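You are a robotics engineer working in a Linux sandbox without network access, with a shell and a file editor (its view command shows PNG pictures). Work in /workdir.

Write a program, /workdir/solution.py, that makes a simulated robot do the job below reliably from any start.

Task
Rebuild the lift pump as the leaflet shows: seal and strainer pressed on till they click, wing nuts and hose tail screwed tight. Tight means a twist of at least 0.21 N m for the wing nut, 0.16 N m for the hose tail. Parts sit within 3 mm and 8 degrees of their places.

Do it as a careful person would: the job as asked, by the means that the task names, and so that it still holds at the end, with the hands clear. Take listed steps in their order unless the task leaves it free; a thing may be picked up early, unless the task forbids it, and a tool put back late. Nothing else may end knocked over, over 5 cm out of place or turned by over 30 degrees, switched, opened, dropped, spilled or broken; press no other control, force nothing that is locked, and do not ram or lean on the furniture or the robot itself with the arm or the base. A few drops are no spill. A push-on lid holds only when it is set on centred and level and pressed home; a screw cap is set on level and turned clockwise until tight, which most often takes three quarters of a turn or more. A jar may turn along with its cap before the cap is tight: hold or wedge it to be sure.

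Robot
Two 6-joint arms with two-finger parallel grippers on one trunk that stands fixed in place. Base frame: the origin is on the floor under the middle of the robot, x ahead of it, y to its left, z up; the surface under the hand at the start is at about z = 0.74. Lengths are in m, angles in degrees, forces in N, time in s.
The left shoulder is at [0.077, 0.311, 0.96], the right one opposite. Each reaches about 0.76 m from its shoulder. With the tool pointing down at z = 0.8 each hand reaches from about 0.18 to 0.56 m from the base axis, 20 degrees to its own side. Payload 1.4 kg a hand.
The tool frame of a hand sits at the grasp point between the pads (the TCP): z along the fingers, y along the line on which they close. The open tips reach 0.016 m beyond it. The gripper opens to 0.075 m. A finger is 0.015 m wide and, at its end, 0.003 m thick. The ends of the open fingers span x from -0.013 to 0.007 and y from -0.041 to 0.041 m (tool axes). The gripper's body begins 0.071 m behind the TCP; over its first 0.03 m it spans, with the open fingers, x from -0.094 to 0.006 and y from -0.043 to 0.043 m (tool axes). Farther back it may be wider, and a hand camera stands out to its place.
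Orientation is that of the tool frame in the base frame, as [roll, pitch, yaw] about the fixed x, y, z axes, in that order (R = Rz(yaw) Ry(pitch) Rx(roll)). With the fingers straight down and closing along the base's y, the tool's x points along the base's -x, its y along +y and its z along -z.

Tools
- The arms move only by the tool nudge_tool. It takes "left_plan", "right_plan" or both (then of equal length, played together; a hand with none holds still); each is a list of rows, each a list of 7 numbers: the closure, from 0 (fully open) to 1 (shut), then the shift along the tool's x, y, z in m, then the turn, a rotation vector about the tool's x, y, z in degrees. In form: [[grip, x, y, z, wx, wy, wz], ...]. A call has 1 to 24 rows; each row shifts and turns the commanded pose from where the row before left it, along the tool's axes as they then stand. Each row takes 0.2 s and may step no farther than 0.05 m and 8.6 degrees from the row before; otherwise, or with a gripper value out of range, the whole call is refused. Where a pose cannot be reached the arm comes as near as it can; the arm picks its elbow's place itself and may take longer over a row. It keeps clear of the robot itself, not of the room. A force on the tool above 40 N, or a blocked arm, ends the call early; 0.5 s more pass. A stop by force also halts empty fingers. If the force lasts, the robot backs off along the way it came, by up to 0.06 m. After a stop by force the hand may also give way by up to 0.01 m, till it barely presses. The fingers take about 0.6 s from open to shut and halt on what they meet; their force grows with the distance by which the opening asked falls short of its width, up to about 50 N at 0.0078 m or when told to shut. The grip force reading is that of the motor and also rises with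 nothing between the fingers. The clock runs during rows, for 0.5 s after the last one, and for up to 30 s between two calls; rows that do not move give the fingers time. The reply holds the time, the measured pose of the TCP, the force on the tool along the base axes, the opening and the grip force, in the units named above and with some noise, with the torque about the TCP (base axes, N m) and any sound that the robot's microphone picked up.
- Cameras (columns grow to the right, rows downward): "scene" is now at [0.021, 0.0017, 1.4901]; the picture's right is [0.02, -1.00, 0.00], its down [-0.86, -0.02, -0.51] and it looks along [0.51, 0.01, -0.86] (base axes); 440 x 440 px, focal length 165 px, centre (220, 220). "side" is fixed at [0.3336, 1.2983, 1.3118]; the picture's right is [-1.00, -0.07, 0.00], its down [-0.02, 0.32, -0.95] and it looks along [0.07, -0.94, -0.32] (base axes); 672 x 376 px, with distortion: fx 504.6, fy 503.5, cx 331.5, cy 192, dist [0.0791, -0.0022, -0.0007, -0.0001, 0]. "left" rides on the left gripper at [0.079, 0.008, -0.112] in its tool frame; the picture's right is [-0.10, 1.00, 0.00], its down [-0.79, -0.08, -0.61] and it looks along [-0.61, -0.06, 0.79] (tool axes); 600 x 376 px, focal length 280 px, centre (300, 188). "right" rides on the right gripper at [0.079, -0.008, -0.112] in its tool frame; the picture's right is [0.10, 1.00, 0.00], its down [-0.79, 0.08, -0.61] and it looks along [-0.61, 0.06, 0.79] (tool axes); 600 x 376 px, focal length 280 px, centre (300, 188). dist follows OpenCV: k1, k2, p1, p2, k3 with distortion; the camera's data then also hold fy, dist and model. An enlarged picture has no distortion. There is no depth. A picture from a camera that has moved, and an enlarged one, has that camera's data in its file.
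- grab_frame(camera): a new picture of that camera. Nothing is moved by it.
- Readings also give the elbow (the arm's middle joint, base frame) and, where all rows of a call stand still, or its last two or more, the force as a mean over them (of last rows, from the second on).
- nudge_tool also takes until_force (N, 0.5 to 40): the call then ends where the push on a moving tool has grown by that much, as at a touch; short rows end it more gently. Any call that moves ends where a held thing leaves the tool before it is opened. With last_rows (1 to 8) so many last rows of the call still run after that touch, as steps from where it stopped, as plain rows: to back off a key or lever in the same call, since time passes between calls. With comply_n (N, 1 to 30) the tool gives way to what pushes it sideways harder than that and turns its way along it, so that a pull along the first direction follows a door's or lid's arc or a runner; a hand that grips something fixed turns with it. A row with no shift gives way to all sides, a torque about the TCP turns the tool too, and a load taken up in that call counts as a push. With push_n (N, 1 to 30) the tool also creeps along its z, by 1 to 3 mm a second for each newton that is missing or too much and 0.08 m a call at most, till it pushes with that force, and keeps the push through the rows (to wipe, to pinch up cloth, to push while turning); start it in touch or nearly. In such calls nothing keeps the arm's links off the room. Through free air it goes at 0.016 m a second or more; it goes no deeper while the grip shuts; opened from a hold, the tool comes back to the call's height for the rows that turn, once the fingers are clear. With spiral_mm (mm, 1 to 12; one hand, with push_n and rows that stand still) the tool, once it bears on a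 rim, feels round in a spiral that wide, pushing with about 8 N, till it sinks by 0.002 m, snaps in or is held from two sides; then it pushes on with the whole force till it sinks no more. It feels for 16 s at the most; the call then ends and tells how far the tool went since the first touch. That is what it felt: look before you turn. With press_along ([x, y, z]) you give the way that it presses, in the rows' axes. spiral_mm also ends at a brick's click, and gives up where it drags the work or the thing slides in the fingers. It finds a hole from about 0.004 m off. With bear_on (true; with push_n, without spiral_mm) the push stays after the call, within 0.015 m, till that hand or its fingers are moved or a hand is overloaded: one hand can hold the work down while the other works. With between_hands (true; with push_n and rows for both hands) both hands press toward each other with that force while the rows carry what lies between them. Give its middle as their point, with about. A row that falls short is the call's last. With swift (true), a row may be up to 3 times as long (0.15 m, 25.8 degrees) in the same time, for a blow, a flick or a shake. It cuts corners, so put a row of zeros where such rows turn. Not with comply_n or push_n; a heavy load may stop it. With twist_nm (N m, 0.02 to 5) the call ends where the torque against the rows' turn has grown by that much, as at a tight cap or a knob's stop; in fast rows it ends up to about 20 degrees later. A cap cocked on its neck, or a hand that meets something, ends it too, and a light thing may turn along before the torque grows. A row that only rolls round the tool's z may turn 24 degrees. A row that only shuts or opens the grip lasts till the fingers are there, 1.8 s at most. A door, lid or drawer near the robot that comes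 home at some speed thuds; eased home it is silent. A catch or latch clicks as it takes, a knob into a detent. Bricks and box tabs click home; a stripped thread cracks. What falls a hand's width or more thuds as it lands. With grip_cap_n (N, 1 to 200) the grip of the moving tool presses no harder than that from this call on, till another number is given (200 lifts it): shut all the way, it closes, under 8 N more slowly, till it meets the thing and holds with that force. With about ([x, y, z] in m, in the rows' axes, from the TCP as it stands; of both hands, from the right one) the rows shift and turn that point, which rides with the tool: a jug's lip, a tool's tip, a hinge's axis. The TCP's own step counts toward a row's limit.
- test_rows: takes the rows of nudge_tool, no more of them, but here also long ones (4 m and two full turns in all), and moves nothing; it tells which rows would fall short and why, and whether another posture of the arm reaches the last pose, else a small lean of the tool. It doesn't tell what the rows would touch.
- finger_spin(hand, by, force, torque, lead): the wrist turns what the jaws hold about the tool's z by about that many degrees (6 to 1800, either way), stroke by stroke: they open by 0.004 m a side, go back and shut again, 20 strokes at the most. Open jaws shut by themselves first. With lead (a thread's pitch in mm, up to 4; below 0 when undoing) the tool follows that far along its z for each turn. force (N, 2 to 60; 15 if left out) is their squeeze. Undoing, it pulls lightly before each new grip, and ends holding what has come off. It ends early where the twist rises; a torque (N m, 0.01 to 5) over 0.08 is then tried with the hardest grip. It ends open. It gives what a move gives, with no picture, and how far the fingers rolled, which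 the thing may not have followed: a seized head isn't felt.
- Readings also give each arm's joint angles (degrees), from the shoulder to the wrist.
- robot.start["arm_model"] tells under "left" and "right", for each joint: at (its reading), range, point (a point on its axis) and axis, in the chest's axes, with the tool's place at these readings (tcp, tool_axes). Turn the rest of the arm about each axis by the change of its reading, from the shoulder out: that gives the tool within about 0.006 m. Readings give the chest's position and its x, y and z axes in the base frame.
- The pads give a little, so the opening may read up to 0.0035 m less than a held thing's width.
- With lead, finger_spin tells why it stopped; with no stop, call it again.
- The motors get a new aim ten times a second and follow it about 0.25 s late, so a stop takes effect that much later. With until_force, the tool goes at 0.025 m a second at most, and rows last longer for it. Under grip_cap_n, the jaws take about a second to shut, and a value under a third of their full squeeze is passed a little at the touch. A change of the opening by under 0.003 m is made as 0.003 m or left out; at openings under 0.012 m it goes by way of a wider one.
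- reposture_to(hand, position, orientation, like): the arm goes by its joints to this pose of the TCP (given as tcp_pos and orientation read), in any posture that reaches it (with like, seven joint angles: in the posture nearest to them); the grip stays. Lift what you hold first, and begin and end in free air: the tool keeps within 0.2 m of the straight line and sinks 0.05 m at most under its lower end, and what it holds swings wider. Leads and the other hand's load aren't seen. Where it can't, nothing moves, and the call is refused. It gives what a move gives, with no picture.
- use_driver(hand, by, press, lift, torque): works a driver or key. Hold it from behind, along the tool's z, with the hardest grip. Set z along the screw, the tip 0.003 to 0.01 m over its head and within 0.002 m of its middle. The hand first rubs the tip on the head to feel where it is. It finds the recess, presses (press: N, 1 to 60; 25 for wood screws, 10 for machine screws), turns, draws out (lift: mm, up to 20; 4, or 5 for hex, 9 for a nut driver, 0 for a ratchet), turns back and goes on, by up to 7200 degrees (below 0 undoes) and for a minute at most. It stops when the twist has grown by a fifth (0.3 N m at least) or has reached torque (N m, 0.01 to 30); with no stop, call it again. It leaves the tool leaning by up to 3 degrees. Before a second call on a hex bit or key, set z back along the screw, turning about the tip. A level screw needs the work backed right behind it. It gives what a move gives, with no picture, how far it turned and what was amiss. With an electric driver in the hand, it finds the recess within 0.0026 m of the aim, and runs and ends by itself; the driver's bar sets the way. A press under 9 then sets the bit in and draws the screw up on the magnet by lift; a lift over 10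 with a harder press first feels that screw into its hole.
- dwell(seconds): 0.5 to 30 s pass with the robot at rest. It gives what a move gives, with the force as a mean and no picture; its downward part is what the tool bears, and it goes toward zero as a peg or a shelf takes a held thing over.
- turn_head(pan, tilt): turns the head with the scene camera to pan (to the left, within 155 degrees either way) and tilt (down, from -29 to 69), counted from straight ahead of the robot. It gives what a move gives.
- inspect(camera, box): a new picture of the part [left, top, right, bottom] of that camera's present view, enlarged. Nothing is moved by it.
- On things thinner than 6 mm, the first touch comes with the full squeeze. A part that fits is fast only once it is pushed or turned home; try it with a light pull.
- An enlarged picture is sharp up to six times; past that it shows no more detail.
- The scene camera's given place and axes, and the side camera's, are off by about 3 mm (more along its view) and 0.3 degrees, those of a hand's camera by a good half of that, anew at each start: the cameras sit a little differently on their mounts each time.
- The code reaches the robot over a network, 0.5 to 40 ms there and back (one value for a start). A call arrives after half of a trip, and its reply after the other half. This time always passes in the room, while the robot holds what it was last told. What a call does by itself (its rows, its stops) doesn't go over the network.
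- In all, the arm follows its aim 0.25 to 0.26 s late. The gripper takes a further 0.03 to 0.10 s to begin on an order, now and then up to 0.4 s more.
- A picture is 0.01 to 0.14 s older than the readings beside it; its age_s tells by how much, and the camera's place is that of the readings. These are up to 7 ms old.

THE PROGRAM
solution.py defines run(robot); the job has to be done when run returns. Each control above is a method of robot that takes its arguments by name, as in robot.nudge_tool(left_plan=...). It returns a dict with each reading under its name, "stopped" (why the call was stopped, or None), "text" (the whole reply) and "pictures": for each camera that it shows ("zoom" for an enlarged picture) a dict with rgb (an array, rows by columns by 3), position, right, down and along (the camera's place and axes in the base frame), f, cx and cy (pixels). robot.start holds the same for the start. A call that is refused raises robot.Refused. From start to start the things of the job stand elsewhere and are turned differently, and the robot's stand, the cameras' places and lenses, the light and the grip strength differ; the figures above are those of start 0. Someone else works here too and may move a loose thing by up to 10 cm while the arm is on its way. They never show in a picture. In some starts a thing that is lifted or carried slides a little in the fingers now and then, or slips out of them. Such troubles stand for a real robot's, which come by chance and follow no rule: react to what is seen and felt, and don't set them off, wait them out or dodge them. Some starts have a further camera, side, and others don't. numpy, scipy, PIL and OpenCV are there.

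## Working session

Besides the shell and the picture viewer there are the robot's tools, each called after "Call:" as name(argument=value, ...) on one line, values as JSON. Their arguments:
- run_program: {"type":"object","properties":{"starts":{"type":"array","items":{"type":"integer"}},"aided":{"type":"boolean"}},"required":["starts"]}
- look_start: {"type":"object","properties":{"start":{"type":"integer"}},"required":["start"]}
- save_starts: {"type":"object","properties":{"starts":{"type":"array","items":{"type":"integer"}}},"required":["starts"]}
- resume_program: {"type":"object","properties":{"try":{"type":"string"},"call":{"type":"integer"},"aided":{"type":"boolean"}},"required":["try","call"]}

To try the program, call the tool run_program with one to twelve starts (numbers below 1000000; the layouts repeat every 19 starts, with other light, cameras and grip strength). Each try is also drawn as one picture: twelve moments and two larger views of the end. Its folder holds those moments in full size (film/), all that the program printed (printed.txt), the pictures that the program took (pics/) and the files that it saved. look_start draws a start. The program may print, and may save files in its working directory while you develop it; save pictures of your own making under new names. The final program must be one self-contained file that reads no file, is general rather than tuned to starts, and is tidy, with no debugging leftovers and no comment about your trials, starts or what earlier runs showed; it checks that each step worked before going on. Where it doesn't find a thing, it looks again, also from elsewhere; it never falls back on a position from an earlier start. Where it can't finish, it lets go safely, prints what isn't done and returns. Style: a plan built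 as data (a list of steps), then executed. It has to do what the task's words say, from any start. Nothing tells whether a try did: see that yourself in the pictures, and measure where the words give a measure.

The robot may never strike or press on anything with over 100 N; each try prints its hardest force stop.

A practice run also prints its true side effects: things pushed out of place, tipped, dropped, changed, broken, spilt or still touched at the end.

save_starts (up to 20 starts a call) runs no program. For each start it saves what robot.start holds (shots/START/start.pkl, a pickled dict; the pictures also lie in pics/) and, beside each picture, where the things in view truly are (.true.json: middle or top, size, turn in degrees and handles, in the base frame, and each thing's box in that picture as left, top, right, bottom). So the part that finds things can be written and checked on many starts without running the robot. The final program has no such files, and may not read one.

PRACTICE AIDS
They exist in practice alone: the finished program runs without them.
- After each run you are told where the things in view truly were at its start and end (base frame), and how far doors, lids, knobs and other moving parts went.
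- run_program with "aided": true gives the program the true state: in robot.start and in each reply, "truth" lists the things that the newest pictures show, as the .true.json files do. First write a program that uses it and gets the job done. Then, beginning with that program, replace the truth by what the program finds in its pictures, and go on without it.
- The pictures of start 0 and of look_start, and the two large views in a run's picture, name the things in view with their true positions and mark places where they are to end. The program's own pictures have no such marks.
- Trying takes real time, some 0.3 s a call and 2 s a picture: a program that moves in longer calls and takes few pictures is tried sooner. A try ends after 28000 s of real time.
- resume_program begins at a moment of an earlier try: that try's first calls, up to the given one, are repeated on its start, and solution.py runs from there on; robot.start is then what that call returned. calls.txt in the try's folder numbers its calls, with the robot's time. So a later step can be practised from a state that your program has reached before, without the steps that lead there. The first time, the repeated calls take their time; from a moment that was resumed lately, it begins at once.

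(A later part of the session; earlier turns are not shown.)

```bash
cd /workdir; ls; wc -l dev/*.py | tail -50; cat build.sh
```

```text
a.txt
all_truth.txt
b.txt
boards.pkl
build.sh
cal8.pkl
cal8b.pkl
calviews.pkl
cols.pkl
dev
dq_left.pkl
dq_right.pkl
hcols.pkl
lg.sh
old
par.pkl
parts_T.pkl
pics
runs
shots
solution.py
start0
statesa.pkl
statesb.pkl
sum44.py
t40.py
t41.py
t42.py
t43.py
t44.py
t45.py
t46.py
t47.py
t48.py
t49.py
t50.py
t51.py
t52.py
t53.py
t54.py
t55.py
t56.py
t63.py
t64.py
t65.py
tcn.pkl
   101 dev/base0.py
     9 dev/dog.py
    14 dev/e1.py
    10 dev/e2.py
    31 dev/e3.py
    30 dev/e4.py
    54 dev/e5.py
    52 dev/e6.py
     3 dev/ed.py
   195 dev/find.py
     2 dev/full.py
   243 dev/geo.py
   122 dev/harness.py
     7 dev/head.py
   611 dev/job.py
    77 dev/kin.py
    67 dev/kin_old.py
    42 dev/m_parts.py
    29 dev/m_pump.py
   184 dev/models.py
    14 dev/mont.py
    70 dev/off.py
    67 dev/off_old.py
   337 dev/plan.py
    14 dev/sc.py
    21 dev/t60.py
    16 dev/t61.py
    21 dev/t62.py
     9 dev/truth.py
   188 dev/vis.py
   133 dev/vis_old.py
   143 dev/vis_v2.py
     7 dev/vw.py
    35 dev/x1.py
    13 dev/x10.py
    75 dev/x11.py
    23 dev/x12.py
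    17 dev/x13.py
    71 dev/x2.py
    25 dev/x20.py
    50 dev/x21.py
    41 dev/x3.py
    35 dev/x4.py
    15 dev/x5.py
    30 dev/x6.py
    32 dev/x7.py
    52 dev/x8.py
    70 dev/x9.py
    68 dev/xlib.py
  3812 total
#!/bin/bash
# usage: build.sh experiment [checkpoint.pkl]  (dev build with harness);  build.sh final
cd /workdir/dev
if [ "$1" = final ]; then cat head.py geo.py vis.py kin.py models.py arm.py plan.py find.py job.py > ../solution.py; else
cat geo.py vis.py kin.py models.py arm.py plan.py find.py job.py truth.py dog.py harness.py > ../solution.py
if [ -n "$2" ]; then python3 - <<PY >> ../solution.py
import base64,zlib,sys
sys.path.insert(0,'/workdir/dev')
from off import *
b=open('/workdir/$2','rb').read(); print('BLOB = %r' % base64.b64encode(zlib.compress(b)))
print('resume at call', loads(b)['calls'], file=sys.stderr)
PY
else echo "BLOB = None" >> ../solution.py; fi
cat $1.py >> ../solution.py; fi
python3 -c "import ast;ast.parse(open('/workdir/solution.py').read())"
```

```bash
cd /workdir; cat dev/job.py
```

```text
# ---------------------------------------------------------------- the plan

# Heights of the part's foot over the board: where it first meets the pump (entry), below which it is surely on
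# (caught), where the hand lets go (release) and where it ends (seat). push: the force with which it is borne down
# while still held; press: the fingertips' opening to press it home with; click: it has to click; twist: the least
# torque at which it is tight.
Step = collections.namedtuple('Step', 'part place entry caught release seat push press click twist', defaults=(0, 0, False, 0))

PLAN = [
    Step(SEAL, (0, 0), 79, 76, 61, 56.4, press=12, click=True),
    Step(IMPELLER, (0, 0), 79, 76.5, 66, 64.7, push=27, press=9),
    Step(GASKET, (0, 0), STUD_TOP, 81, 69, 66.2),
    Step(COVER, (0, 0), STUD_TOP, 81, 71, 70),
    *[Step(NUT, polar(STUD_CIRCLE, a)[:2], STUD_TOP, 84.8, 83.5, 76.5, twist=0.21) for a in STUDS],
    Step(STRAINER, (0, 0), 93.5, 90.5, 85.5, 83.5, press=8, click=True),
    Step(POPPET, OUTLET, 84.1, 80, 66, 60),
    Step(TAIL, OUTLET, 98, 83.4, 82, 76.4, twist=0.16),
]

TRIES = 10
TURNING_OPENING = 42


# ---------------------------------------------------------------- moving and looking

class Crew:
    """Both arms and the cameras at the bench."""

    def __init__(self, robot):
        self.robot, self.arms = robot, [Arm(robot, hand) for hand in ('left', 'right')]
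        self.bench = self.scene_fix = self.scene_eye = None
        self.todo, self.begun, self.runners_up = list(PLAN), False, []

    def balls(self, arm):
        balls = hand_balls(round(arm.opening))
        if arm.held:
            points = apply(arm.held.T, arm.held.part.points[::5])
            balls = np.vstack([balls, np.c_[points, np.zeros(len(points))]])
        return balls

    def parking(self, arm):
        side = np.sign(arm.chain.base[1, 3])
        return tool_pose((290, side * 370, 985), side * 17, 15)

    def is_parked(self, arm):
        return norm(gap(arm.tool(), self.parking(arm))) < 30

    def park(self, *arms):
        for arm in arms:
            if not self.is_parked(arm):
                self.swing(arm, self.parking(arm))

    def swing(self, arm, T):
        """Take the hand to T through free air; the turret arrives slowly, for it has play."""
        arm.regain()
        goal = arm.joints(T)
        short = np.eye(6)[0] * np.clip(goal[0] - arm.q[0], -1, 1)
        way = self.bench.route(arm, goal - short, self.balls(arm)) if self.bench else [goal - short]
        arm.follow([*way, goal - short, goal - short / 2, goal])

    def travel(self, arm, T):
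        self.park(*[other for other in self.arms if other is not arm])
        try:
            self.swing(arm, T)
        except Trouble:
            self.bench.mishaps.append(T)
            raise

    def rise(self, arm, opening=None):
        """Go straight up, letting go first if an opening is given."""
        if opening:
            arm.held = None
            arm.grip(opening)
        arm.regain()
        above = shifted(arm.tool(), (HOVER - 5) * EZ)
        if arm.held and STAND.distance(apply(above @ arm.held.T, arm.held.part.points)).min() < 12:
            above = shifted(above, 15 * EX)
        if arm.chain.leeway(arm.rough_joints(above)) > 0:
            arm.glide(above)
        else:
            arm.follow([arm.q - 5 * np.eye(6)[1]])

    def occluders(self, arm):
        """What may hide things from the arm's camera."""
        tool = arm.tool()
        others = [(hand_shape(arm.opening), tool), *self.bench.scenery()]
        return others + ([(arm.held.part.shape, tool @ arm.held.T)] if arm.held else [])

    def sight_kit(self, arm, wide=False):
        """Correct the arm's idea of its place by a look at the pump, and if wide at the whole board."""
        pump = apply(self.bench.board, 45 * EZ)
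        pictures = [arm.look()] if wide else []
        if not wide or pictures[0].contains(pump, 30):
            pictures.append(arm.look(pump, 75))
        return arm.learn(pictures, KIT, self.bench.board, arm.camera, self.occluders(arm))

    def viewpoint(self, arm, point, yaw, tilt, distance):
        """The tool pose from which the camera sees point just beyond the fingertips."""
        camera = tool_pose((0, 0, 0), yaw, tilt) @ arm.lens
        return tool_pose(point - distance * camera[:3, :3] @ unit(np.array([0, -0.33, 1])) - camera[:3, 3], yaw, tilt)

    def calibrate(self, arm):
        """Learn where the arm's camera and fingers truly are, from the fingers and the pump as it sees them."""
        target = apply(self.bench.board, 50 * EZ)
        ahead = bearing(target - arm.chain.base[:3, 3])
        side, good = np.sign(arm.chain.base[1, 3]), 0
        for turn, tilt, distance in [(0, 15, 270), (-50, 30, 240), (0, 45, 260), (55, 15, 230), (-85, -5, 240),
                                     (20, 30, 250), (-25, 20, 250)]:
            views = [self.viewpoint(arm, target, ahead + side * turn * (1 - tame), tilt + (40 - tilt) * tame, distance)
                     for tame in (0, 0.2, 0.4, 0.6)]
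            views = [T for T in views if arm.chain.leeway(arm.rough_joints(T)) > 2 and self.bench.clearance(arm, self.balls(arm), T) > 20]
            if not views:
                continue
            self.travel(arm, views[0])
            if not good:
                arm.learn([arm.look(apply(arm.tool(), (0, 0, 2)), 36)], open_fingers(), np.eye(4), arm.mount)
            good += self.sight_kit(arm, wide=True)
            if good == 4:
                break
        if good < 3:
            raise Trouble('the %s camera does not find the pump' % arm.hand)
        arm.wood = wood_colour(arm.look(), self.bench.board, self.occluders(arm))

    def go_and_see(self, points):
        """Bring a hand's camera to where it has a clear view of the points; that arm, or None."""
        bench, point, points = self.bench, points.mean(0), points[::len(points) // 40 + 1]
        views = [(arm, self.viewpoint(arm, point, bearing(point - arm.chain.base[:3, 3]) + turn, tilt, 215 + back), back)
                 for arm in self.arms for turn in range(-120, 121, 20) for tilt in range(-20, 61, 10) for back in (0, 35, 70)]
        costs = np.array([bench.effort(arm, T) + tool_tilt(T) / 15 + self.is_parked(arm) + back / 12 for arm, T, back in views])
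        least, best = np.inf, None
        for k, in cheapest(costs, len(costs)):
            if costs[k] > least:
                break
            arm, T, _ = views[k]
            hidden = bench.unseen(points, (T @ arm.lens)[:3, 3]).mean()
            cost = costs[k] + 15 * hidden + 60 * hidden ** 3
            if cost < least and bench.clearance(arm, hand_balls(FULL_OPENING), T) > 15:
                least, best = cost, (arm, T)
        if best:
            arm, T = best
            if arm.opening < FULL_OPENING - 20:
                arm.grip(FULL_OPENING)
            self.travel(arm, T)
            return arm

    def survey(self):
        """Find the kit, the clutter and the parts that are still loose with the scene camera."""
        self.park(*self.arms)
        picture, bench = overview(self.robot), self.bench
        if bench:
            picture.at = self.scene_fix @ picture.at
        others = [(thing.part.shape, thing.T) for thing in bench.built] if bench else []
        seen = find_board(picture, others)
        board = pose((*seen[:2, 3], BOARD_TOP)) @ spin(bearing(seen[:3, 0]))
        if not bench:
            bench, self.scene_fix = Bench(board), board @ inv(seen)
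            picture.at = self.scene_fix @ picture.at
        elif norm(gap(bench.board, board) * (1, 1, 0, 0, 0, 4)) > 2.5:
            bench.move_board(board)
        leaflet = find_leaflet(picture, bench.board)
        if leaflet is None and bench.leaflet is None:
            raise Trouble('the leaflet is not to be seen')
        bench.leaflet = bench.leaflet if leaflet is None else leaflet
        picture.wood = wood_colour(picture, bench.board)
        bench.map_table(picture)
        others = [(PUMP, bench.board), *bench.scenery()]
        self.bench, self.scene_eye, bench.loose, self.runners_up = bench, picture.at[:3, 3], [], []
        for part in PARTS:
            count = sum(step.part is part for step in self.todo)
            if count:
                pixels = blobs(bench, picture, part, others)[:count + 2]
                found = [Thing(part, sighting.T) for sighting in spot(bench, picture, part, others, pixels)]
                bench.loose += found[:count]
                self.runners_up += found[count:]
                others += [(part.shape, thing.T) for thing in found[:count]]

    def sight(self, arm, thing, reach, anyhow=False):
        """Find a loose thing anew within reach of its place: lying much as it did, or else anyhow."""
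        bench, part = self.bench, thing.part
        picture, others = arm.look(thing.middle, part.radius + reach), self.occluders(arm) + [(PUMP, bench.board)]
        found = [identify(bench, picture, part, [thing.T], min(reach, 10), others)]
        if anyhow:
            pixels = sorted(blobs(bench, picture, part, others)[:3], key=lambda uv: norm(uv - picture.project(thing.middle)))
            found += spot(bench, picture, part, others, pixels[:1])
        best = max(found, key=lambda sighting: sighting.score)
        if anyhow and not best.sure and best.overlap > 0.4:
            guesses = [turned(sighting.T, apply(sighting.T, part.middle), polar(lean, a))
                       for sighting in found for lean in (12, 24, 36) for a in range(0, 360, 30)]
            best = identify(bench, picture, part, guesses, 10, others, leaning=True)
        if best.sure:
            thing.T = read_marks(picture, part, best.T) if anyhow else best.T
        return best.sure

    def sight_held(self, arm, slack=1.0):
        """Measure how the held part sits between the fingers, slack scaling how far it may have slid; whether it is seen."""
        held = arm.held
        if arm.opening < 3:
            raise Trouble('the %s is not in the hand' % held.part.name)
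        picture = arm.look(apply(arm.tool(), held.middle), held.part.radius + 8).but(at=arm.mount())
        spot, lever = held.grasp.spot, np.eye(6)
        lever[:3, 3:] = np.radians(np.cross(np.eye(3), held.T[:3, 3] - spot)).T
        for slack in (slack, 4):
            doubt = spread((slack, 0.5, slack), (2, 3 * slack, 2)) + spread(0, (0, 0, 3 * slack), held.T[:3, :3])
            swings = np.arange(-2, 3) * 3 * slack if held.part.period > 15 else [0]
            guesses = [turned(held.T, spot, held.T[:3, 2] * a + EY * b) for a in swings for b in np.arange(-1, 2) * 4 * slack]
            result = trace(picture, held.part, guesses, 2 * slack, lever @ doubt @ lever.T, [(hand_shape(arm.opening), np.eye(4))])
            if result.share > 0.3:
                held.T = result.T
                return True
        return False

    def sweep(self):
        """Pictures of the whole table by the hands' cameras, with the arm; first of what the scene camera cannot see."""
        bench = self.bench
        P = bench.MAP[4::2, ::2].reshape(-1, 3)
        P = P[bench.on_table(P) & (bench.from_clutter(P) > 0) & (P[:, 0] < 720)]
        P[:, 2] = bench.ground(P) + 5
        P = P[~LEAFLET.hides(P, self.scene_eye, bench.leaflet) & (bench.gaps(P) > 4)]
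        patch = norm(P[:, None] - grid(range(185, 700, 120), range(-420, 421, 140), [TABLE_TOP]).reshape(-1, 3)).argmin(1)
        urge = bench.unseen(P, self.scene_eye) * np.exp(-(P[:, 1] / 400) ** 2) + 0.02
        for _ in range(36):
            group = patch == np.bincount(patch, urge).argmax()
            if urge[group].sum() < 0.3:
                return
            group &= urge > urge[group].max() / 3
            urge[group] /= 4
            try:
                arm = self.go_and_see(P[group])
            except Trouble:
                continue
            if arm:
                picture = arm.look(P[group].mean(0), 110)
                near = picture.contains(P, 25) & (norm(P - picture.at[:3, 3]) < 340)
                urge[near & ~picture.hidden(P, self.occluders(arm) + [(PUMP, bench.board)])] = 0
                yield arm, picture

    def candidates(self, part):
        """Things that may be the part: those known, those in a new overview, then those that a hand's camera turns up."""
        bench = self.bench
        yield from [thing for thing in bench.loose if thing.part is part][:1]
        self.survey()
        yield from [thing for thing in bench.loose + self.runners_up if thing.part is part]
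        for arm, picture in self.sweep():
            others = self.occluders(arm) + [(PUMP, bench.board)] + [(thing.part.shape, thing.T) for thing in bench.loose]
            for sighting in spot(bench, picture, part, others, blobs(bench, picture, part, others)[:2]):
                if sighting.merit > 0.6:
                    yield Thing(part, sighting.T)

    def locate(self, part):
        """A loose part of that kind, seen from close by."""
        bench = self.bench
        for thing in self.candidates(part):
            bench.loose = [other for other in bench.loose if other is not thing]
            arm = self.go_and_see(thing.crown)
            if not arm:
                continue
            self.sight_kit(arm, wide=True)
            if self.sight(arm, thing, 28, anyhow=True):
                bench.loose = [thing] + [other for other in bench.loose if norm(other.middle - thing.middle) > 12]
                return thing
        raise Trouble('no %s is to be found' % part.name)


# ---------------------------------------------------------------- the assembly

class Job(Crew):
    def seat(self, step, height=None):
        return self.bench.board @ pose((*step.place, height or step.seat))

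    def errand(self):
        """What the planner needs to know of the present step."""
        step = self.todo[0]
        return self.bench, self.arms, self.seat(step, step.release), bool(step.twist)

    def reach_for(self, thing):
        """Bring an open hand over the thing, ready for the Move that is returned."""
        move = next_move(*self.errand(), thing)
        for _ in range(4):
            if not move:
                raise Trouble('the %s cannot be got at' % thing.part.name)
            move.arm.grip(move.opening)
            self.travel(move.arm, shifted(move.start, HOVER * EZ))
            blind = self.bench.unseen(thing.crown, move.arm.camera()[:3, 3]).mean() > 0.5
            if not (blind or self.sight(move.arm, thing, 8) or self.sight(move.arm, thing, 20, anyhow=True)):
                self.bench.mishaps.append(move.start)
                raise Trouble('the %s is not where it was' % thing.part.name)
            old, move = move, next_move(*self.errand(), thing, near=move.start)
            if move and move.arm is old.arm and norm(gap(old.start, move.start)) < 20:
                if abs(move.opening - old.opening) > 2:
                    move.arm.grip(move.opening)
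                return move
        raise Trouble('the place of the %s stays in doubt' % thing.part.name)
< truncated lines 295-307 >
..., -4, 4))
        if norm(gap(arm.tool(), start)[:3]) > 1.5:
            arm.glide(start)
        if not move.direct:
            arm.lower(arm.tool()[2, 3] - start[2, 3] + 5)
        arm.grip(0, HARD if move.direct else 18)
        if arm.opening < 3:
            raise Trouble('the fingers missed the %s' % thing.part.name)
        T = inv(grasp.T) if -6 < arm.opening - grasp.width < 4 else thing.part.pinched(inv(grasp.T), arm.opening)
        arm.held = Thing(thing.part, inv(grasp.T) if T is None else T, grasp)
        self.bench.loose.remove(thing)
        self.rise(arm)
        if not self.sight_held(arm, 2) or T is None:
            return False
        self.bench.mishaps.pop()
        return True

    def set_down(self, arm):
        """Put what the arm holds on a free spot."""
        held, T = arm.held, set_down_pose(self.bench, arm, functools.partial(choose, *self.errand(), tries=200))
        self.travel(arm, shifted(T, 25 * EZ))
        self.sight_kit(arm, wide=True)
        arm.glide(T, step=6)
        arm.lower(2)
        arm.relax()
        self.bench.loose.insert(0, Thing(held.part, held.part.settled(T @ held.T)))
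        self.rise(arm, min(held.grasp.width + 16, FULL_OPENING))

    def fitting_pose(self, arm, step, like=None):
        """The tool pose at which the held part is on its place, to be let go: one near like, or the best; or None."""
        held, seat = arm.held, self.seat(step, step.release)
        spins = np.array([spin(a) for a in range(0, 360, 2)]) if step.twist or held.part.period == 15 else held.part.spins
        T = seat @ spins @ inv(held.T)
        if like is not None:
            return T[turn_between(T, like).argmin()]
        opening = release_opening(held.grasp)
        if step.twist:
            low, high = free_turn(self.bench, arm, seat, inv(held.T), opening)
            return seat @ spin(high - 5) @ inv(held.T) if high - low > 50 else None
        for k in cheapest(self.bench.effort(arm, T)):
            if self.bench.clearance(arm, hand_balls(opening), T[k]) > -1:
                return T[k]

    def feel_in(self, arm, T):
        """Lower the tool past T, stirring it if it is held up on a rim; whether it got there."""
        arm.lower(arm.tool()[2, 3] - T[2, 3] + 3.5)
        for radius in (4, 6, 8):
            over = arm.tool()[2, 3] - T[2, 3]
            if over < 0:
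                break
            ring = [arm.joints(shifted(T, polar(radius, a, over))) + arm.lead(-2.5 * EZ) for a in range(0, 451, 45)]
            arm.run([*ring, arm.joints(shifted(T, -5 * EZ))])
        return arm.tool()[2, 3] < T[2, 3]

    def bear_down(self, arm, most, till_click=False):
        """Push straight down, ever harder, up to the force most."""
        with contextlib.suppress(Stopped):
            for force in range(most % 5 + 5, most + 1, 5):
                arm.run([arm.q + arm.lead(-force * EZ)], 0.4)
                if till_click and self.has_clicked():
                    break
        arm.relax()

    def put_on(self, arm, step):
        """Put the held part on its place and let go; False if it is held so that it cannot go there."""
        def at(height):
            return shifted(T, (height - step.release) * EZ)

        for _ in range(4):
            T = self.fitting_pose(arm, step)
            if T is None:
                return False
            self.travel(arm, at(step.entry + 22))
            self.begun = True
            for height in (step.entry + 9, step.entry + 3):
                self.sight_kit(arm)
                if not self.sight_held(arm):
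                    raise Trouble('the %s sits oddly in the hand' % step.part.name)
                T = self.fitting_pose(arm, step, like=T)
                (arm.glide if height > step.entry + 5 else arm.settle)(at(height))
            if self.feel_in(arm, at(step.caught)):
                break
            arm.glide(at(step.entry + 22))
        else:
            raise Trouble('the %s does not go on' % step.part.name)
        if step.twist:
            self.start_thread(arm, step, T)
        elif step.push:
            self.bear_down(arm, step.push)
        else:
            arm.lower(arm.tool(arm.aim)[2, 3] - T[2, 3] + 3)
        self.rise(arm, release_opening(arm.held.grasp))
        return True

    def start_thread(self, arm, step, T):
        """Turn the held part on as far as the wrist goes, bearing on it lightly."""
        seat = self.seat(step, step.release)
        low, _ = free_turn(self.bench, arm, seat, inv(seat) @ T, release_opening(arm.held.grasp))
        sweep = (-low) % 360
        path = [arm.joints(turned(T, seat[:3, 3], -a * EZ)) for a in np.linspace(0, sweep, int(sweep / 12) + 2)[1:]]
        arm.run(arm.ahead(path + arm.lead(-2.5 * EZ)), 2)

    def find_on_seat(self, arm, step):
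        """The step's part as the arm's camera sees it on its place, home or not, even cocked; None if it is not there."""
        part, heights = step.part, np.linspace(step.seat, step.caught, int((step.caught - step.seat) / 6) + 2)
        self.sight_kit(arm)
        picture = arm.look(apply(self.seat(step, heights.mean()), part.middle), part.radius + 14)
        guesses = [self.seat(step, z) @ spin(a) for z in heights for a in (range(0, 180, 10) if part is NUT else [0])]
        others = self.occluders(arm) + [(PUMP, self.bench.board)]
        result = trace(picture, part, guesses, 4, spread((0.4, 0.4, 4), (2, 2, 8)), others)
        if result.share < 0.28 and not step.twist:
            guesses = [turned(T, self.seat(step, step.entry)[:3, 3], polar(10, a)) for T in guesses for a in range(0, 360, 45)]
            cocked = trace(picture, part, guesses, 4, spread((1, 1, 4), (5, 5, 8)), others)
            result = cocked if cocked.share > result.share + 0.1 else result
        off = gap(self.seat(step), result.T)
        if result.share > 0.22 and norm(off[:2]) < 3.5 and off[2] > -3 and angle_between(result.T[:3, 2], EZ) < 20:
            return Thing(part, result.T)

    def height(self, thing):
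        return thing.T[2, 3] - BOARD_TOP

    def is_home(self, step, thing):
        return self.height(thing) < step.seat + 2.2 and angle_between(thing.T[:3, 2], EZ) < 7

    def has_clicked(self):
        return any(sound in arm.heard for arm in self.arms for sound in ('snap', 'click'))

    def press(self, step, thing, most):
        """Press the part home with two fingertips, till it clicks or with the force most."""
        bench, top = self.bench, apply(self.seat(step), 2 * step.part.middle)
        ways = [(arm, tool_pose(top, bearing(top - arm.chain.base[:3, 3]) + turn, tilt) @ pose((-5.5, 0, -16)))
                for arm in self.arms for turn in range(-60, 61, 15) for tilt in range(15, 46, 5)]
        costs = np.array([bench.effort(arm, T) + self.is_parked(arm) for arm, T in ways])
        ways = [ways[k] for k, in cheapest(costs, 60)]
        free = [(arm, T) for arm, T in ways if bench.clearance(arm, hand_balls(step.press), T) > 1]
        if not free:
            raise Trouble('there is no room to press the %s' % step.part.name)
        (arm, T), touch = free[0], self.height(thing) - step.seat
        clear = max(touch, step.entry + BOARD_TOP - top[2])
        self.travel(arm, shifted(T, (clear + 20) * EZ))
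        arm.grip(step.press)
        self.sight_kit(arm)
        arm.settle(shifted(T, (clear + 3) * EZ))
        if not self.feel_in(arm, shifted(T, max(touch + 2, clear - 3) * EZ)):
            raise Trouble('the fingertips do not reach the %s' % step.part.name)
        arm.lower(arm.tool(arm.aim)[2, 3] - T[2, 3] - touch + 5)
        self.bear_down(arm, most, step.click)
        self.rise(arm)
        arm.grip(FULL_OPENING - 15)
        return arm

    def screw(self, step, thing):
        """Turn the part, looking at it before each stroke, till it has proved tight in two different grips."""
        seat, ways = self.seat(step), []
        for arm in self.arms:
            for tilt in range(10, 56, 5):
                hold = tool_pose(7.5 * EZ, 0, tilt) @ pose((1.5 - min(tilt, 45) / 8, 0, -13))
                low, high = free_turn(self.bench, arm, shifted(seat, 3 * EZ), hold, TURNING_OPENING)
                stroke = min(high - low, 215)
                worth = 0.4 * stroke + 60 * ((stroke + 6) // 90) - abs(tilt - 17) - 15 * self.is_parked(arm)
                ways.append((worth, arm, hold, low, high))
        _, arm, hold, low, high = max(ways, key=lambda way: way[0])
        if high - low < 75:
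            raise Trouble('there is no room to turn the %s' % step.part.name)

        def tool(yaw, lift=0.0):
            return shifted(seat, (rest + lift) * EZ) @ spin(yaw) @ hold

        def arc(start, end, lift=0.0):
            return [arm.joints(tool(yaw, lift)) for yaw in np.linspace(start, end, int(abs(end - start) / 20) + 2)[1:]]

        rest = least = self.height(thing) - step.seat
        arm.grip(TURNING_OPENING)
        self.travel(arm, tool(high, 30))
        arm.glide(tool(high, 3))
        idle, firm, end = 0, 0, low
        while idle < 1300:
            thing = self.find_on_seat(arm, step)
            if not thing:
                raise Trouble('the %s is not on its thread' % step.part.name)
            rest, start = self.height(thing) - step.seat, high
            gently = rest < 3 or firm
            if step.part is NUT:
                square = high - (high - bearing((inv(seat) @ thing.T)[:3, 0]) + 12) % 90 + 12
                start = min(high, square if gently and square > low + 35 else square + 12)
            if firm and start < end + 45 and start > low + 120:
                start -= 90
            idle, least = (0, rest) if rest < least - 0.5 else (idle + max(start - low, 90), least)
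            grip = [*arc(high, start), arm.joints(tool(start)), 0]
            turn = list(arc(start, low) + arm.lead(-(2.5 if rest > step.release - step.seat - 1.5 else 0.5) * EZ))
            try:
                arm.run(arm.ahead(grip if gently else grip + turn), 3, squeeze=HARD if gently else 30)
                twist = self.tighten(arm, step, turn, firm) if gently else 0
            except Stopped:
                if arm.opening > 3:
                    raise
                twist = 0
                arm.let_go(TURNING_OPENING)
            firm = firm + (twist > step.twist + 0.05) if twist > step.twist - 0.05 else 0
            if firm == 2:
                self.rise(arm)
                return arm
            end = low + (bearing((inv(seat) @ arm.tool() @ inv(hold))[:3, 0]) - low + 30) % 360 - 30
            arm.follow([TURNING_OPENING, arm.joints(tool(end, 3)), *arc(end, high, 3)], 3)
        raise Trouble('the %s does not screw down' % step.part.name)

    def tighten(self, arm, step, turn, firm):
        """Turn till the twist rises, unless the part was firm before, then in small steps till it is tight; the twist."""
        width, most = arm.opening, 0
        if not firm:
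            with contextlib.suppress(Stopped):
                arm.run(arm.ahead(turn), 2, twist_nm=0.15)
                return 0
        T, axis = arm.tool(), self.seat(step)[:3, 3]
        with contextlib.suppress(Stopped):
            for angle in np.arange(3, min(turn_between(T, arm.tool(turn[-1])) + 8, 30 if firm else 50), 3.5):
                if most > step.twist + 0.13 or abs(arm.opening - width) > 1.5:
                    break
                arm.run([arm.joints(turned(T, axis, -angle * EZ))])
                most = max(most, arm.wringing())
        arm.let_go(TURNING_OPENING)
        return most

    def bring(self, step):
        """Fetch the step's part, turning it upright on the way if need be, and put it on its place; the arm that did."""
        for _ in range(7):
            thing = self.locate(step.part)
            move = self.reach_for(thing)
            if self.take(thing, move) and move.direct and self.put_on(move.arm, step):
                return move.arm
            self.set_down(move.arm)
        raise Trouble('the %s does not come into a good grip' % step.part.name)

    def carry_out(self, step):
        """One step of the plan, or what is left of it."""
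        part, thing = step.part, None
        if self.begun:
            arm = self.go_and_see(Thing(part, self.seat(step, step.caught)).crown)
            thing = arm and self.find_on_seat(arm, step)
        if thing and not (step.press or step.twist or self.is_home(step, thing)):
            self.bench.loose.insert(0, thing)
            thing = None
        if not thing:
            for arm in self.arms:
                arm.heard = ''
            arm = self.bring(step)
            thing = self.find_on_seat(arm, step)
        if thing and step.twist:
            thing = self.find_on_seat(self.screw(step, thing), step)
        for most in (27, 31, 34) if step.press else ():
            if thing and (self.height(thing) > step.seat + 1.5 or step.click and not self.has_clicked()):
                thing = self.find_on_seat(self.press(step, thing, most), step)
        if not thing or not self.is_home(step, thing):
            raise Trouble('the %s is not home' % part.name)
        self.bench.built.append(thing)
        self.todo, self.begun = self.todo[1:], False

    def get_ready(self, again):
        """Find everything and calibrate both arms; again means with the head turned otherwise."""
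        self.bench = None
        self.robot.turn_head(pan=(0, 6, -6)[again % 3], tilt=(60, 55, 65)[again % 3])
        self.survey()
        for arm in self.arms:
            self.calibrate(arm)

    def recover(self):
        """Free both hands, whatever they were at, and park them."""
        for arm in self.arms:
            if self.is_parked(arm) and not arm.held:
                continue
            arm.relax()
            if not arm.held or arm.opening < 3:
                arm.held = None
                arm.grip(min(max(arm.opening + 12, 30), FULL_OPENING))
            if self.bench and self.bench.clearance(arm, self.balls(arm), arm.tool()) < 15:
                self.rise(arm)
            if arm.held:
                self.set_down(arm)
            self.park(arm)

    def persist(self, action):
        """Try an action, which is told how often it has failed, till it succeeds; whether it did."""
        for failures in range(TRIES):
            try:
                if failures:
                    self.recover()
                action(failures)
                return True
            except Exception as trouble:
                print('Trouble:', trouble)
        return False

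    def work(self):
        going = self.persist(self.get_ready)
        while going and self.todo:
            going = self.persist(lambda failures: self.carry_out(self.todo[0]))
        self.persist(lambda failures: self.recover())
        if self.todo:
            print('Not done:', ', '.join(step.part.name for step in self.todo))
        else:
            print('The pump is rebuilt.')


def run(robot):
    Job(robot).work()
```

```bash
cd /workdir; sed -n 292,310p dev/job.py; cat dev/plan.py
```

```text
                    move.arm.grip(move.opening)
                return move
        raise Trouble('the place of the %s stays in doubt' % thing.part.name)

    def take(self, thing, move):
        """Grip the thing from the hover above it and lift it; whether it is seen to sit well in the hand.

        One that is only to be set down better is taken gently, with the fingertips on the ground if that is near.
        """
        arm, grasp, planned = move.arm, move.grasp, thing.middle
        self.bench.mishaps.append(move.start)
        start = shifted(move.start, (0 if move.direct else 3) * EZ)
        arm.glide(shifted(start, 22 * EZ))
        arm.glide(start, step=8)
        self.sight(arm, thing, 4)
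        start = shifted(start, np.clip(thing.middle - planned, -4, 4))
        if norm(gap(arm.tool(), start)[:3]) > 1.5:
            arm.glide(start)
        if not move.direct:


# ---------------------------------------------------------------- the bench, and ways to move things on it

HOVER = 45.0
DETOUR = 12.0


class Thing:
    """A part at a pose: on the bench, or (with its grasp) in the frame of the tool that holds it."""

    def __init__(self, part, T, grasp=None):
        self.part, self.T, self.grasp = part, T, grasp

    @property
    def middle(self):
        return apply(self.T, self.part.middle)

    @property
    def crown(self):
        """Some points just over it."""
        P = apply(self.T, self.part.points)
        return P[P[:, 2] > P[:, 2].min() + 2][::len(P) // 25 + 1] + 2 * EZ


def relief(reach):
    """Charts round the board's middle, a mm to the cell: the height of the ground, and how far it is flat."""
    P = grid(range(-reach, reach + 1), range(-reach, reach + 1), [0])[:, :, 0]
    height = np.full(P.shape[:2], TABLE_TOP)
    for solid in BOARD.solids + POSTS.solids + PUMP.solids[:5]:
        corners = solid.edges(1e4 * EX, 2.0)[0]
        (left, front, _), (right, back, top) = corners.min(0) - 1, corners.max(0)
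        near = (P[..., 0] >= left) & (P[..., 0] <= right + 1) & (P[..., 1] >= front) & (P[..., 1] <= back + 1)
        near[near] = solid.distance(P[near] + (top - 0.1) * EZ) < 0
        height[near] = np.maximum(height[near], BOARD_TOP + top)
    return height, ndimage.distance_transform_edt(ndimage.maximum_filter(height, 3) == height)


class Bench:
    """Where the kit, the leaflet, the parts and the clutter are."""

    CELL = 5
    MAP = grid(range(130, 801, CELL), range(-480, 481, CELL), [TABLE_TOP])[:, :, 0]
    HEIGHT, FLAT = relief(360)

    def __init__(self, board):
        self.board, self.leaflet, self.loose, self.built, self.mishaps = board, None, [], [], []
        self.table_tint = np.zeros(2)
        self.table, self.open_ground = np.ones(self.MAP.shape[:2]), np.full(self.MAP.shape[:2], 999.0)

    def map_table(self, picture):
        """Find the table's front edge, and the clutter: whatever large thing hides the table, kit and leaflet apart."""
        P = self.MAP.reshape(-1, 3)
        tint = picture.tint(picture.sample(picture.project(self.MAP)))
        kit = picture.hidden(P - EZ, [(KIT, self.board), (LEAFLET, self.leaflet)]).reshape(tint.shape[:2])
        beside = ndimage.distance_transform_edt(~kit) * self.CELL
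        self.table_tint = np.median(tint[(beside > 15) & (beside < 50)], 0)
        clear = (beside < 12) | (norm(tint - self.table_tint) < 0.13)
        table = np.maximum.accumulate(ndimage.binary_opening(clear, iterations=2), axis=0)
        covered = ndimage.binary_closing(np.pad(table & ~clear, 3, 'edge'))[3:-3, 3:-3]
        core = ndimage.distance_transform_edt(covered) * self.CELL > 42
        if core.any():
            away, nearest = ndimage.distance_transform_edt(~core, return_indices=True)
            alike = norm(tint - ndimage.median_filter(tint, (9, 9, 1))[tuple(nearest)]) < 0.2
            clutter = ndimage.binary_dilation(covered & (away * self.CELL < 47), iterations=8, mask=covered & alike)
            self.open_ground = (ndimage.distance_transform_edt(~clutter) - ndimage.distance_transform_edt(clutter)) * self.CELL
        unseen = picture.hidden(P, [(STAND, np.eye(4))]).reshape(table.shape).any(1).sum() + 4
        table[:unseen] = table[unseen]
        self.table = ndimage.median_filter(table.astype(float), (1, 21))

    def look_up(self, chart, P, **options):
        return ndimage.map_coordinates(chart, (P - self.MAP[0, 0])[:, :2].T / self.CELL, order=1, **options)

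    def on_table(self, P):
        return self.look_up(self.table, P) > 0.5

    def from_clutter(self, P):
        """How far the places under the points P are from the foot of the clutter."""
        return self.look_up(self.open_ground, P, mode='nearest')

    def scenery(self):
        """The shapes, with their poses, that stand in the way of a view, the pump apart."""
        return [(STAND, np.eye(4)), (LEAFLET, self.leaflet)] + [(thing.part.shape, thing.T) for thing in self.built]

    def unseen(self, P, eye):
        """Which of the points P cannot be seen from eye."""
        return np.any([shape.hides(P, eye, at) for shape, at in [(KIT, self.board), *self.scenery()]], 0)

    def move_board(self, board):
        for thing in self.built:
            thing.T = board @ inv(self.board) @ thing.T
        self.board = board

    def ground(self, P, chart=HEIGHT):
        """Height of the table, the board or what is fixed on it (or what else is charted), under the points P."""
        cells = apply(inv(self.board), np.atleast_2d(P))[:, :2].T + len(chart) // 2
        return ndimage.map_coordinates(chart, cells, order=0, mode='nearest')

    def is_flat(self, P, radius):
        return self.ground(P, self.FLAT) > radius

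    def gaps(self, P, r=0.0, things=()):
        """The gaps between balls of radius r at P and the table, the kit or the things."""
        gaps = P[:, 2] - TABLE_TOP
        low = P[:, 2] - r < BOARD_TOP + 35
        shapes = [(BOARD, self.board, low), (POSTS, self.board, low),
                  (PUMP, self.board, norm(P - apply(self.board, 40 * EZ)) - r < 115)]
        shapes += [(thing.part.shape, thing.T, norm(P - thing.middle) - r < thing.part.radius + 25) for thing in things]
        for shape, at, near in shapes:
            if near.any():
                gaps[near] = np.minimum(gaps[near], shape.distance(apply(inv(at), P[near])))
        return gaps - r

    def clearance(self, arm, balls, T, but=None):
        """The least gap between balls on the arm's tool at T and anything else; clutter is taken to rise like a steep heap.

        The robot shuns its own stand by the joints' readings, so that gap is also reckoned by them.
        """
        P, r = apply(T, balls[:, :3]), balls[:, 3]
        stand = (STAND.distance(P) - r).min()
        if stand < 30 and np.isfinite(q := arm.rough_joints(T)).all():
            stand = min(stand, (STAND.distance(apply(arm.chain.forward(q), balls[:, :3])) - r).min() - 4)
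        clutter = 0.55 * (P[:, 2] - TABLE_TOP) + 0.84 * self.from_clutter(P)
        turret = norm(P[:, :2] - arm.chain.base[:2, 3]) - 65
        shunned = np.min([clutter, turret, LEAFLET.distance(apply(inv(self.leaflet), P))], 0) - r - 5
        return min(stand, shunned.min(), self.gaps(P, r, [thing for thing in self.loose + self.built if thing is not but]).min())

    def route(self, arm, goal, balls):
        """Joint angles from where the arm is to goal: lifted at the shoulder, and kept off the stand, as far as is needed."""
        ends = [(T[:3, 3], self.clearance(arm, balls, T)) for T in (arm.tool(), arm.tool(goal))]

        def exits(q):
            out = arm.rough_joints(shifted(arm.tool(q), (30, 0, 15)))
            return [q, out] if arm.tool(q)[0, 3] < 290 and arm.chain.leeway(out) > 0 else [q]

        def spare(path):
            """The least gap along the path, counted from the one wanted; and the least gap itself."""
            poses = [arm.tool(q) for a, b in zip([arm.q, *path], path) for q in np.linspace(a, b, int(norm(b - a) / 5) + 2)[1:]]
            gaps = np.array([self.clearance(arm, balls, T) for T in poses])
            wanted = [min(22, *[room + 0.25 * norm(T[:3, 3] - end) for end, room in ends]) for T in poses]
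            return (gaps - wanted).min(), gaps.min()

        tried = []
        for lift, first, last in itertools.product(np.outer((0, 3, 6, 10, 15, 21, 28), np.eye(6)[1]), exits(arm.q), exits(goal)):
            corners = [arm.q, first, first - lift, last - lift, last, goal]
            path = [b for a, b in zip(corners, corners[1:]) if (a != b).any()] or [goal]
            tried.append((spare(path), path))
            if tried[-1][0][0] > -2:
                return path
        (_, least), path = max(tried, key=lambda way: sum(way[0]))
        if least < min(0, *[room for _, room in ends]) - 8:
            raise Trouble('no free way for the arm')
        return path

    def effort(self, arm, T):
        """How awkward tool poses are for the arm, or like ones that went wrong; infinite where out of reach."""
        q = arm.rough_joints(T)
        leeway = np.minimum(arm.chain.leeway(q), arm.chain.leeway(arm.rough_joints(pose(HOVER * EZ) @ T)))
        tilt = tool_tilt(T)
        cost = (((tilt - 15) / 22) ** 2 + (T[..., 2, 1] / 0.15) ** 2 + (np.maximum(0, 20 - leeway) / 8) ** 2
                + (q[..., 5] / 70) ** 2 + ((q[..., 4] - 90) / 40) ** 2)
        for bad in self.mishaps:
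            cost = cost + 4 * np.exp(-(norm(T[..., :3, 3] - bad[:3, 3]) / 60) ** 2 - (turn_between(T, bad) / 25) ** 2)
        return np.where((leeway > 4) & (np.abs(T[..., 2, 1]) < 0.6) & (tilt > -45) & (tilt < 80), cost, np.inf)

    def free_places(self, radius):
        """Flat spots where a thing of that radius can be set down."""
        P = grid(range(250, 521, 25), range(-225, 226, 25), [0]).reshape(-1, 3)
        P[:, 2] = self.ground(P)
        free = self.is_flat(P, radius + 8) & self.on_table(P - (radius + 50) * EX) & (self.from_clutter(P) > radius + 60)
        free &= LEAFLET.distance(apply(inv(self.leaflet), P)) > radius + 70
        for thing in [*self.loose, Thing(COVER, self.board)]:
            free &= norm((P - thing.middle)[:, :2]) > radius + thing.part.radius + 25
        return P[free]


def tool_tilt(T):
    return np.degrees(np.arctan2(-T[..., 2, 0], -T[..., 2, 2]))


def turn_between(T, other):
    return np.degrees(np.arccos(np.clip(((T[..., :3, :3] * other[:3, :3]).sum((-1, -2)) - 1) / 2, -1, 1)))


def plainly_blocked(T):
    """For an array of tool poses: whether the hand is in the table, or its body in the robot's stand."""
    blocked = (T[..., 2, :3] @ HAND_CORNERS.T).min(-1) + T[..., 2, 3] < TABLE_TOP - 1
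    for *centre, r in hand_balls(0)[hand_balls(0)[:, 3] >= 10]:
        blocked |= STAND.distance((T @ [*centre, 1]).reshape(-1, 4)[:, :3]).reshape(blocked.shape) < r - 1
    return blocked


def cheapest(costs, count=400):
    """Indices of the finite costs, from the lowest up."""
    order = np.argsort(costs, axis=None)[:count]
    return [np.unravel_index(k, costs.shape) for k in order if np.isfinite(costs.flat[k])]


def release_opening(grasp):
    return grasp.width + 7


ROUND = np.array([spin(a) for a in range(0, 360, 15)])
SET_DOWN_TILTS = np.arange(-35, 66, 5)
Move = collections.namedtuple('Move', 'arm grasp start opening direct cost')


def set_down_costs(part, G):
    """For each of the tool poses G in the part's frame: what it costs to set the part down at each tool tilt."""
    ups = np.array([tool_pose((0, 0, 0), 0, tilt)[2, :3] for tilt in SET_DOWN_TILTS])
    up = np.einsum('gij,tj->gti', G[:, :3, :3], ups)
    room = (up * G[:, None, :3, 3]).sum(-1) + (ups @ HAND_CORNERS.T).min(-1) - (up @ part.points[::3].T).min(-1)
    return np.where(room > -1, part.upset(up) + 0.5 * np.maximum(0, 3 - room) ** 2, np.inf)


def grasp_table(part, grasps):
    """The grasps, their poses, and for each what it costs to set the part down and take it anew."""
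    G = np.array([grasp.T for grasp in grasps])
    return grasps, G, DETOUR + (set_down_costs(part, G) + ((SET_DOWN_TILTS - 15) / 22) ** 2).min(1)


@functools.lru_cache(None)
def exact_grasps(part):
    return grasp_table(part, [grasp for grasp in part.grasps if grasp.fits()])


def rough_grasps(thing):
    """Pinches from any side, good enough to carry a thing out of a tight spot."""
    grasps, P = [], apply(thing.T, thing.part.points)
    for yaw in range(0, 360, 12):
        extent = P @ polar(1, yaw + 90)
        a, b = P[extent > extent.max() - 1].mean(0), P[extent < extent.min() + 1].mean(0)
        width, contact = min(round(np.ptp(extent)), 59), 0.4 * (a - b) @ thing.T[:3, :3]
        grasps += [Grasp(thing.part, inv(thing.T) @ tool_pose((a + b) / 2, yaw, tilt), width, contact, *spot)
                   for tilt in (-30, -20, -10, -5, 0, 10, 20, 35, 50) for spot in PAD_SPOTS[1:]]
    return grasp_table(thing.part, grasps)


def choose(bench, arms, goal, screwed, thing, near=None, rough=False, tries=4000):
    """The easiest Move, if any: take thing so that it fits on goal, and turns there if screwed, or to set it down better."""
    part = thing.part
    grasps, G, detour = rough_grasps(thing) if rough else exact_grasps(part)
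    starts = thing.T @ part.spins[:1 if rough else None, None] @ G
    ends = goal @ (ROUND if screwed else part.spins)[:, None] @ G
    margins = np.array([grasp.margin for grasp in grasps])
    take = np.array([bench.effort(arm, starts) for arm in arms]) + (8 - margins) ** 2 / 9 + 2 * np.maximum(2.5 - margins, 0) ** 2
    take[:, plainly_blocked(pose(EZ) @ starts)] = np.inf
    if near is not None:
        take += turn_between(starts, near) / 20
    put = np.array([bench.effort(arm, ends) for arm in arms]) + (np.inf if rough else 0)
    if screwed:
        put[:, np.abs(tool_tilt(ends) - 28) > 25] = np.inf
        narrow, wide = (ndimage.maximum_filter1d(put, count, axis=1, mode='wrap') for count in (5, 7))
        put = (put + np.minimum(wide, narrow + 8)) / 2
    openings, crown = {}, thing.crown

    def cramp(arm, T, opening):
        room = bench.clearance(arm, hand_balls(opening), T, thing)
        return np.inf if room < -1 else 1.5 * max(0, 2.5 - room) ** 2

    def weigh(costs, key, T, width, spares):
        """Once for each pose, choose the fingers' opening and add what lack of room or of sight costs; whether nothing was added."""
        if key in openings:
            return True
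        arm = arms[key[1]]
        least = cost = cramp(arm, T, width + 2)
        for spare in spares if np.isfinite(least) else ():
            wide = max(least, cramp(arm, T, width + spare)) + (spares[0] - spare) ** 2 / 20
            if key not in openings or wide < cost:
                openings[key], cost = width + spare, wide
            if cost == least:
                break
        if costs is take and np.isfinite(cost):
            cost += 6 * bench.unseen(crown, (shifted(T, HOVER * EZ) @ arm.lens)[:3, 3]).mean()
        costs[key[1:]] += cost
        return not cost

    for _ in range(tries):
        total = take + np.minimum(put.min(1), detour)[:, None]
        a, s, g = np.unravel_index(total.argmin(), total.shape)
        grasp, e = grasps[g], put[a, :, g].argmin()
        direct = put[a, e, g] < detour[g]
        if not np.isfinite(total[a, s, g]):
            return None
        if (weigh(take, ('take', a, s, g), shifted(starts[s, g], 3 * EZ), grasp.width, (16, 10, 6))
                and (not direct or weigh(put, ('put', a, e, g), ends[e, g], grasp.width, (7,)))):
            return Move(arms[a], grasp, starts[s, g], openings['take', a, s, g], direct, total[a, s, g])


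def next_move(*situation, **options):
    """What choose() gives, or a rough Move where that is much easier."""
    move = choose(*situation, **options)
    if move is None or move.cost > 40:
        rough = choose(*situation, rough=True, **options)
        if rough and (move is None or rough.cost + 5 < move.cost):
            return rough
    return move


def set_down_pose(bench, arm, outlook):
    """A tool pose at which what the arm holds can be let go on a free spot, so that the next Move, outlook(thing), is easy."""
    held, places = arm.held, bench.free_places(arm.held.part.radius)
    ahead = bearing(np.array([380, 0, 0]) - arm.chain.base[:3, 3])
    remote = norm((places[:, :2] - (370, 0)) / (80, 150))[:, None] ** 2
    best, best_pose = np.inf, None
    for yaw in range(-120, 121, 30):
        turns = [tool_pose((0, 0, 0), ahead + yaw, tilt) @ held.T for tilt in SET_DOWN_TILTS]
        T = np.array([held.part.standing(turn[:3, :3]) @ inv(held.T) for turn in turns])
        T = np.array([pose(place) @ T for place in places]).reshape(-1, *T.shape)
        costs = bench.effort(arm, T) + set_down_costs(held.part, inv(held.T)[None])[0] + remote
        for k in cheapest(costs, 150):
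            if costs[k] > best:
                break
            if (bench.clearance(arm, hand_balls(held.grasp.width + 16), T[k]) > -1
                    and bench.clearance(arm, hand_balls(FULL_OPENING), shifted(T[k], 20 * EZ)) > 12):
                move = outlook(Thing(held.part, held.part.settled(T[k] @ held.T)))
                total = costs[k] + (move.cost if move else 99)
                if total < best:
                    best, best_pose = total, T[k]
                break
    if best_pose is None:
        raise Trouble('there is no place to set the %s down' % held.part.name)
    return best_pose


def free_turn(bench, arm, seat, hold, opening):
    """The widest range of yaws, (low, high), through which the tool can go at seat @ spin(yaw) @ hold."""
    yaws = np.arange(-180, 180, 5) + bearing(seat[:3, 3] - arm.chain.base[:3, 3]) - bearing(np.cross((seat @ hold)[:3, 1], EZ))
    T = seat @ np.array([spin(yaw) for yaw in yaws]) @ hold
    free = np.minimum(arm.chain.leeway(arm.rough_joints(T)), arm.chain.leeway(arm.rough_joints(pose(30 * EZ) @ T))) > 4
    for k in np.flatnonzero(free):
        free[k] = bench.clearance(arm, hand_balls(opening), T[k]) > 0.5
    runs, count = ndimage.label(free)
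    if not count:
        return 0.0, 0.0
    yaws = yaws[runs == 1 + np.bincount(runs)[1:].argmax()]
    return yaws[0], yaws[-1]
```

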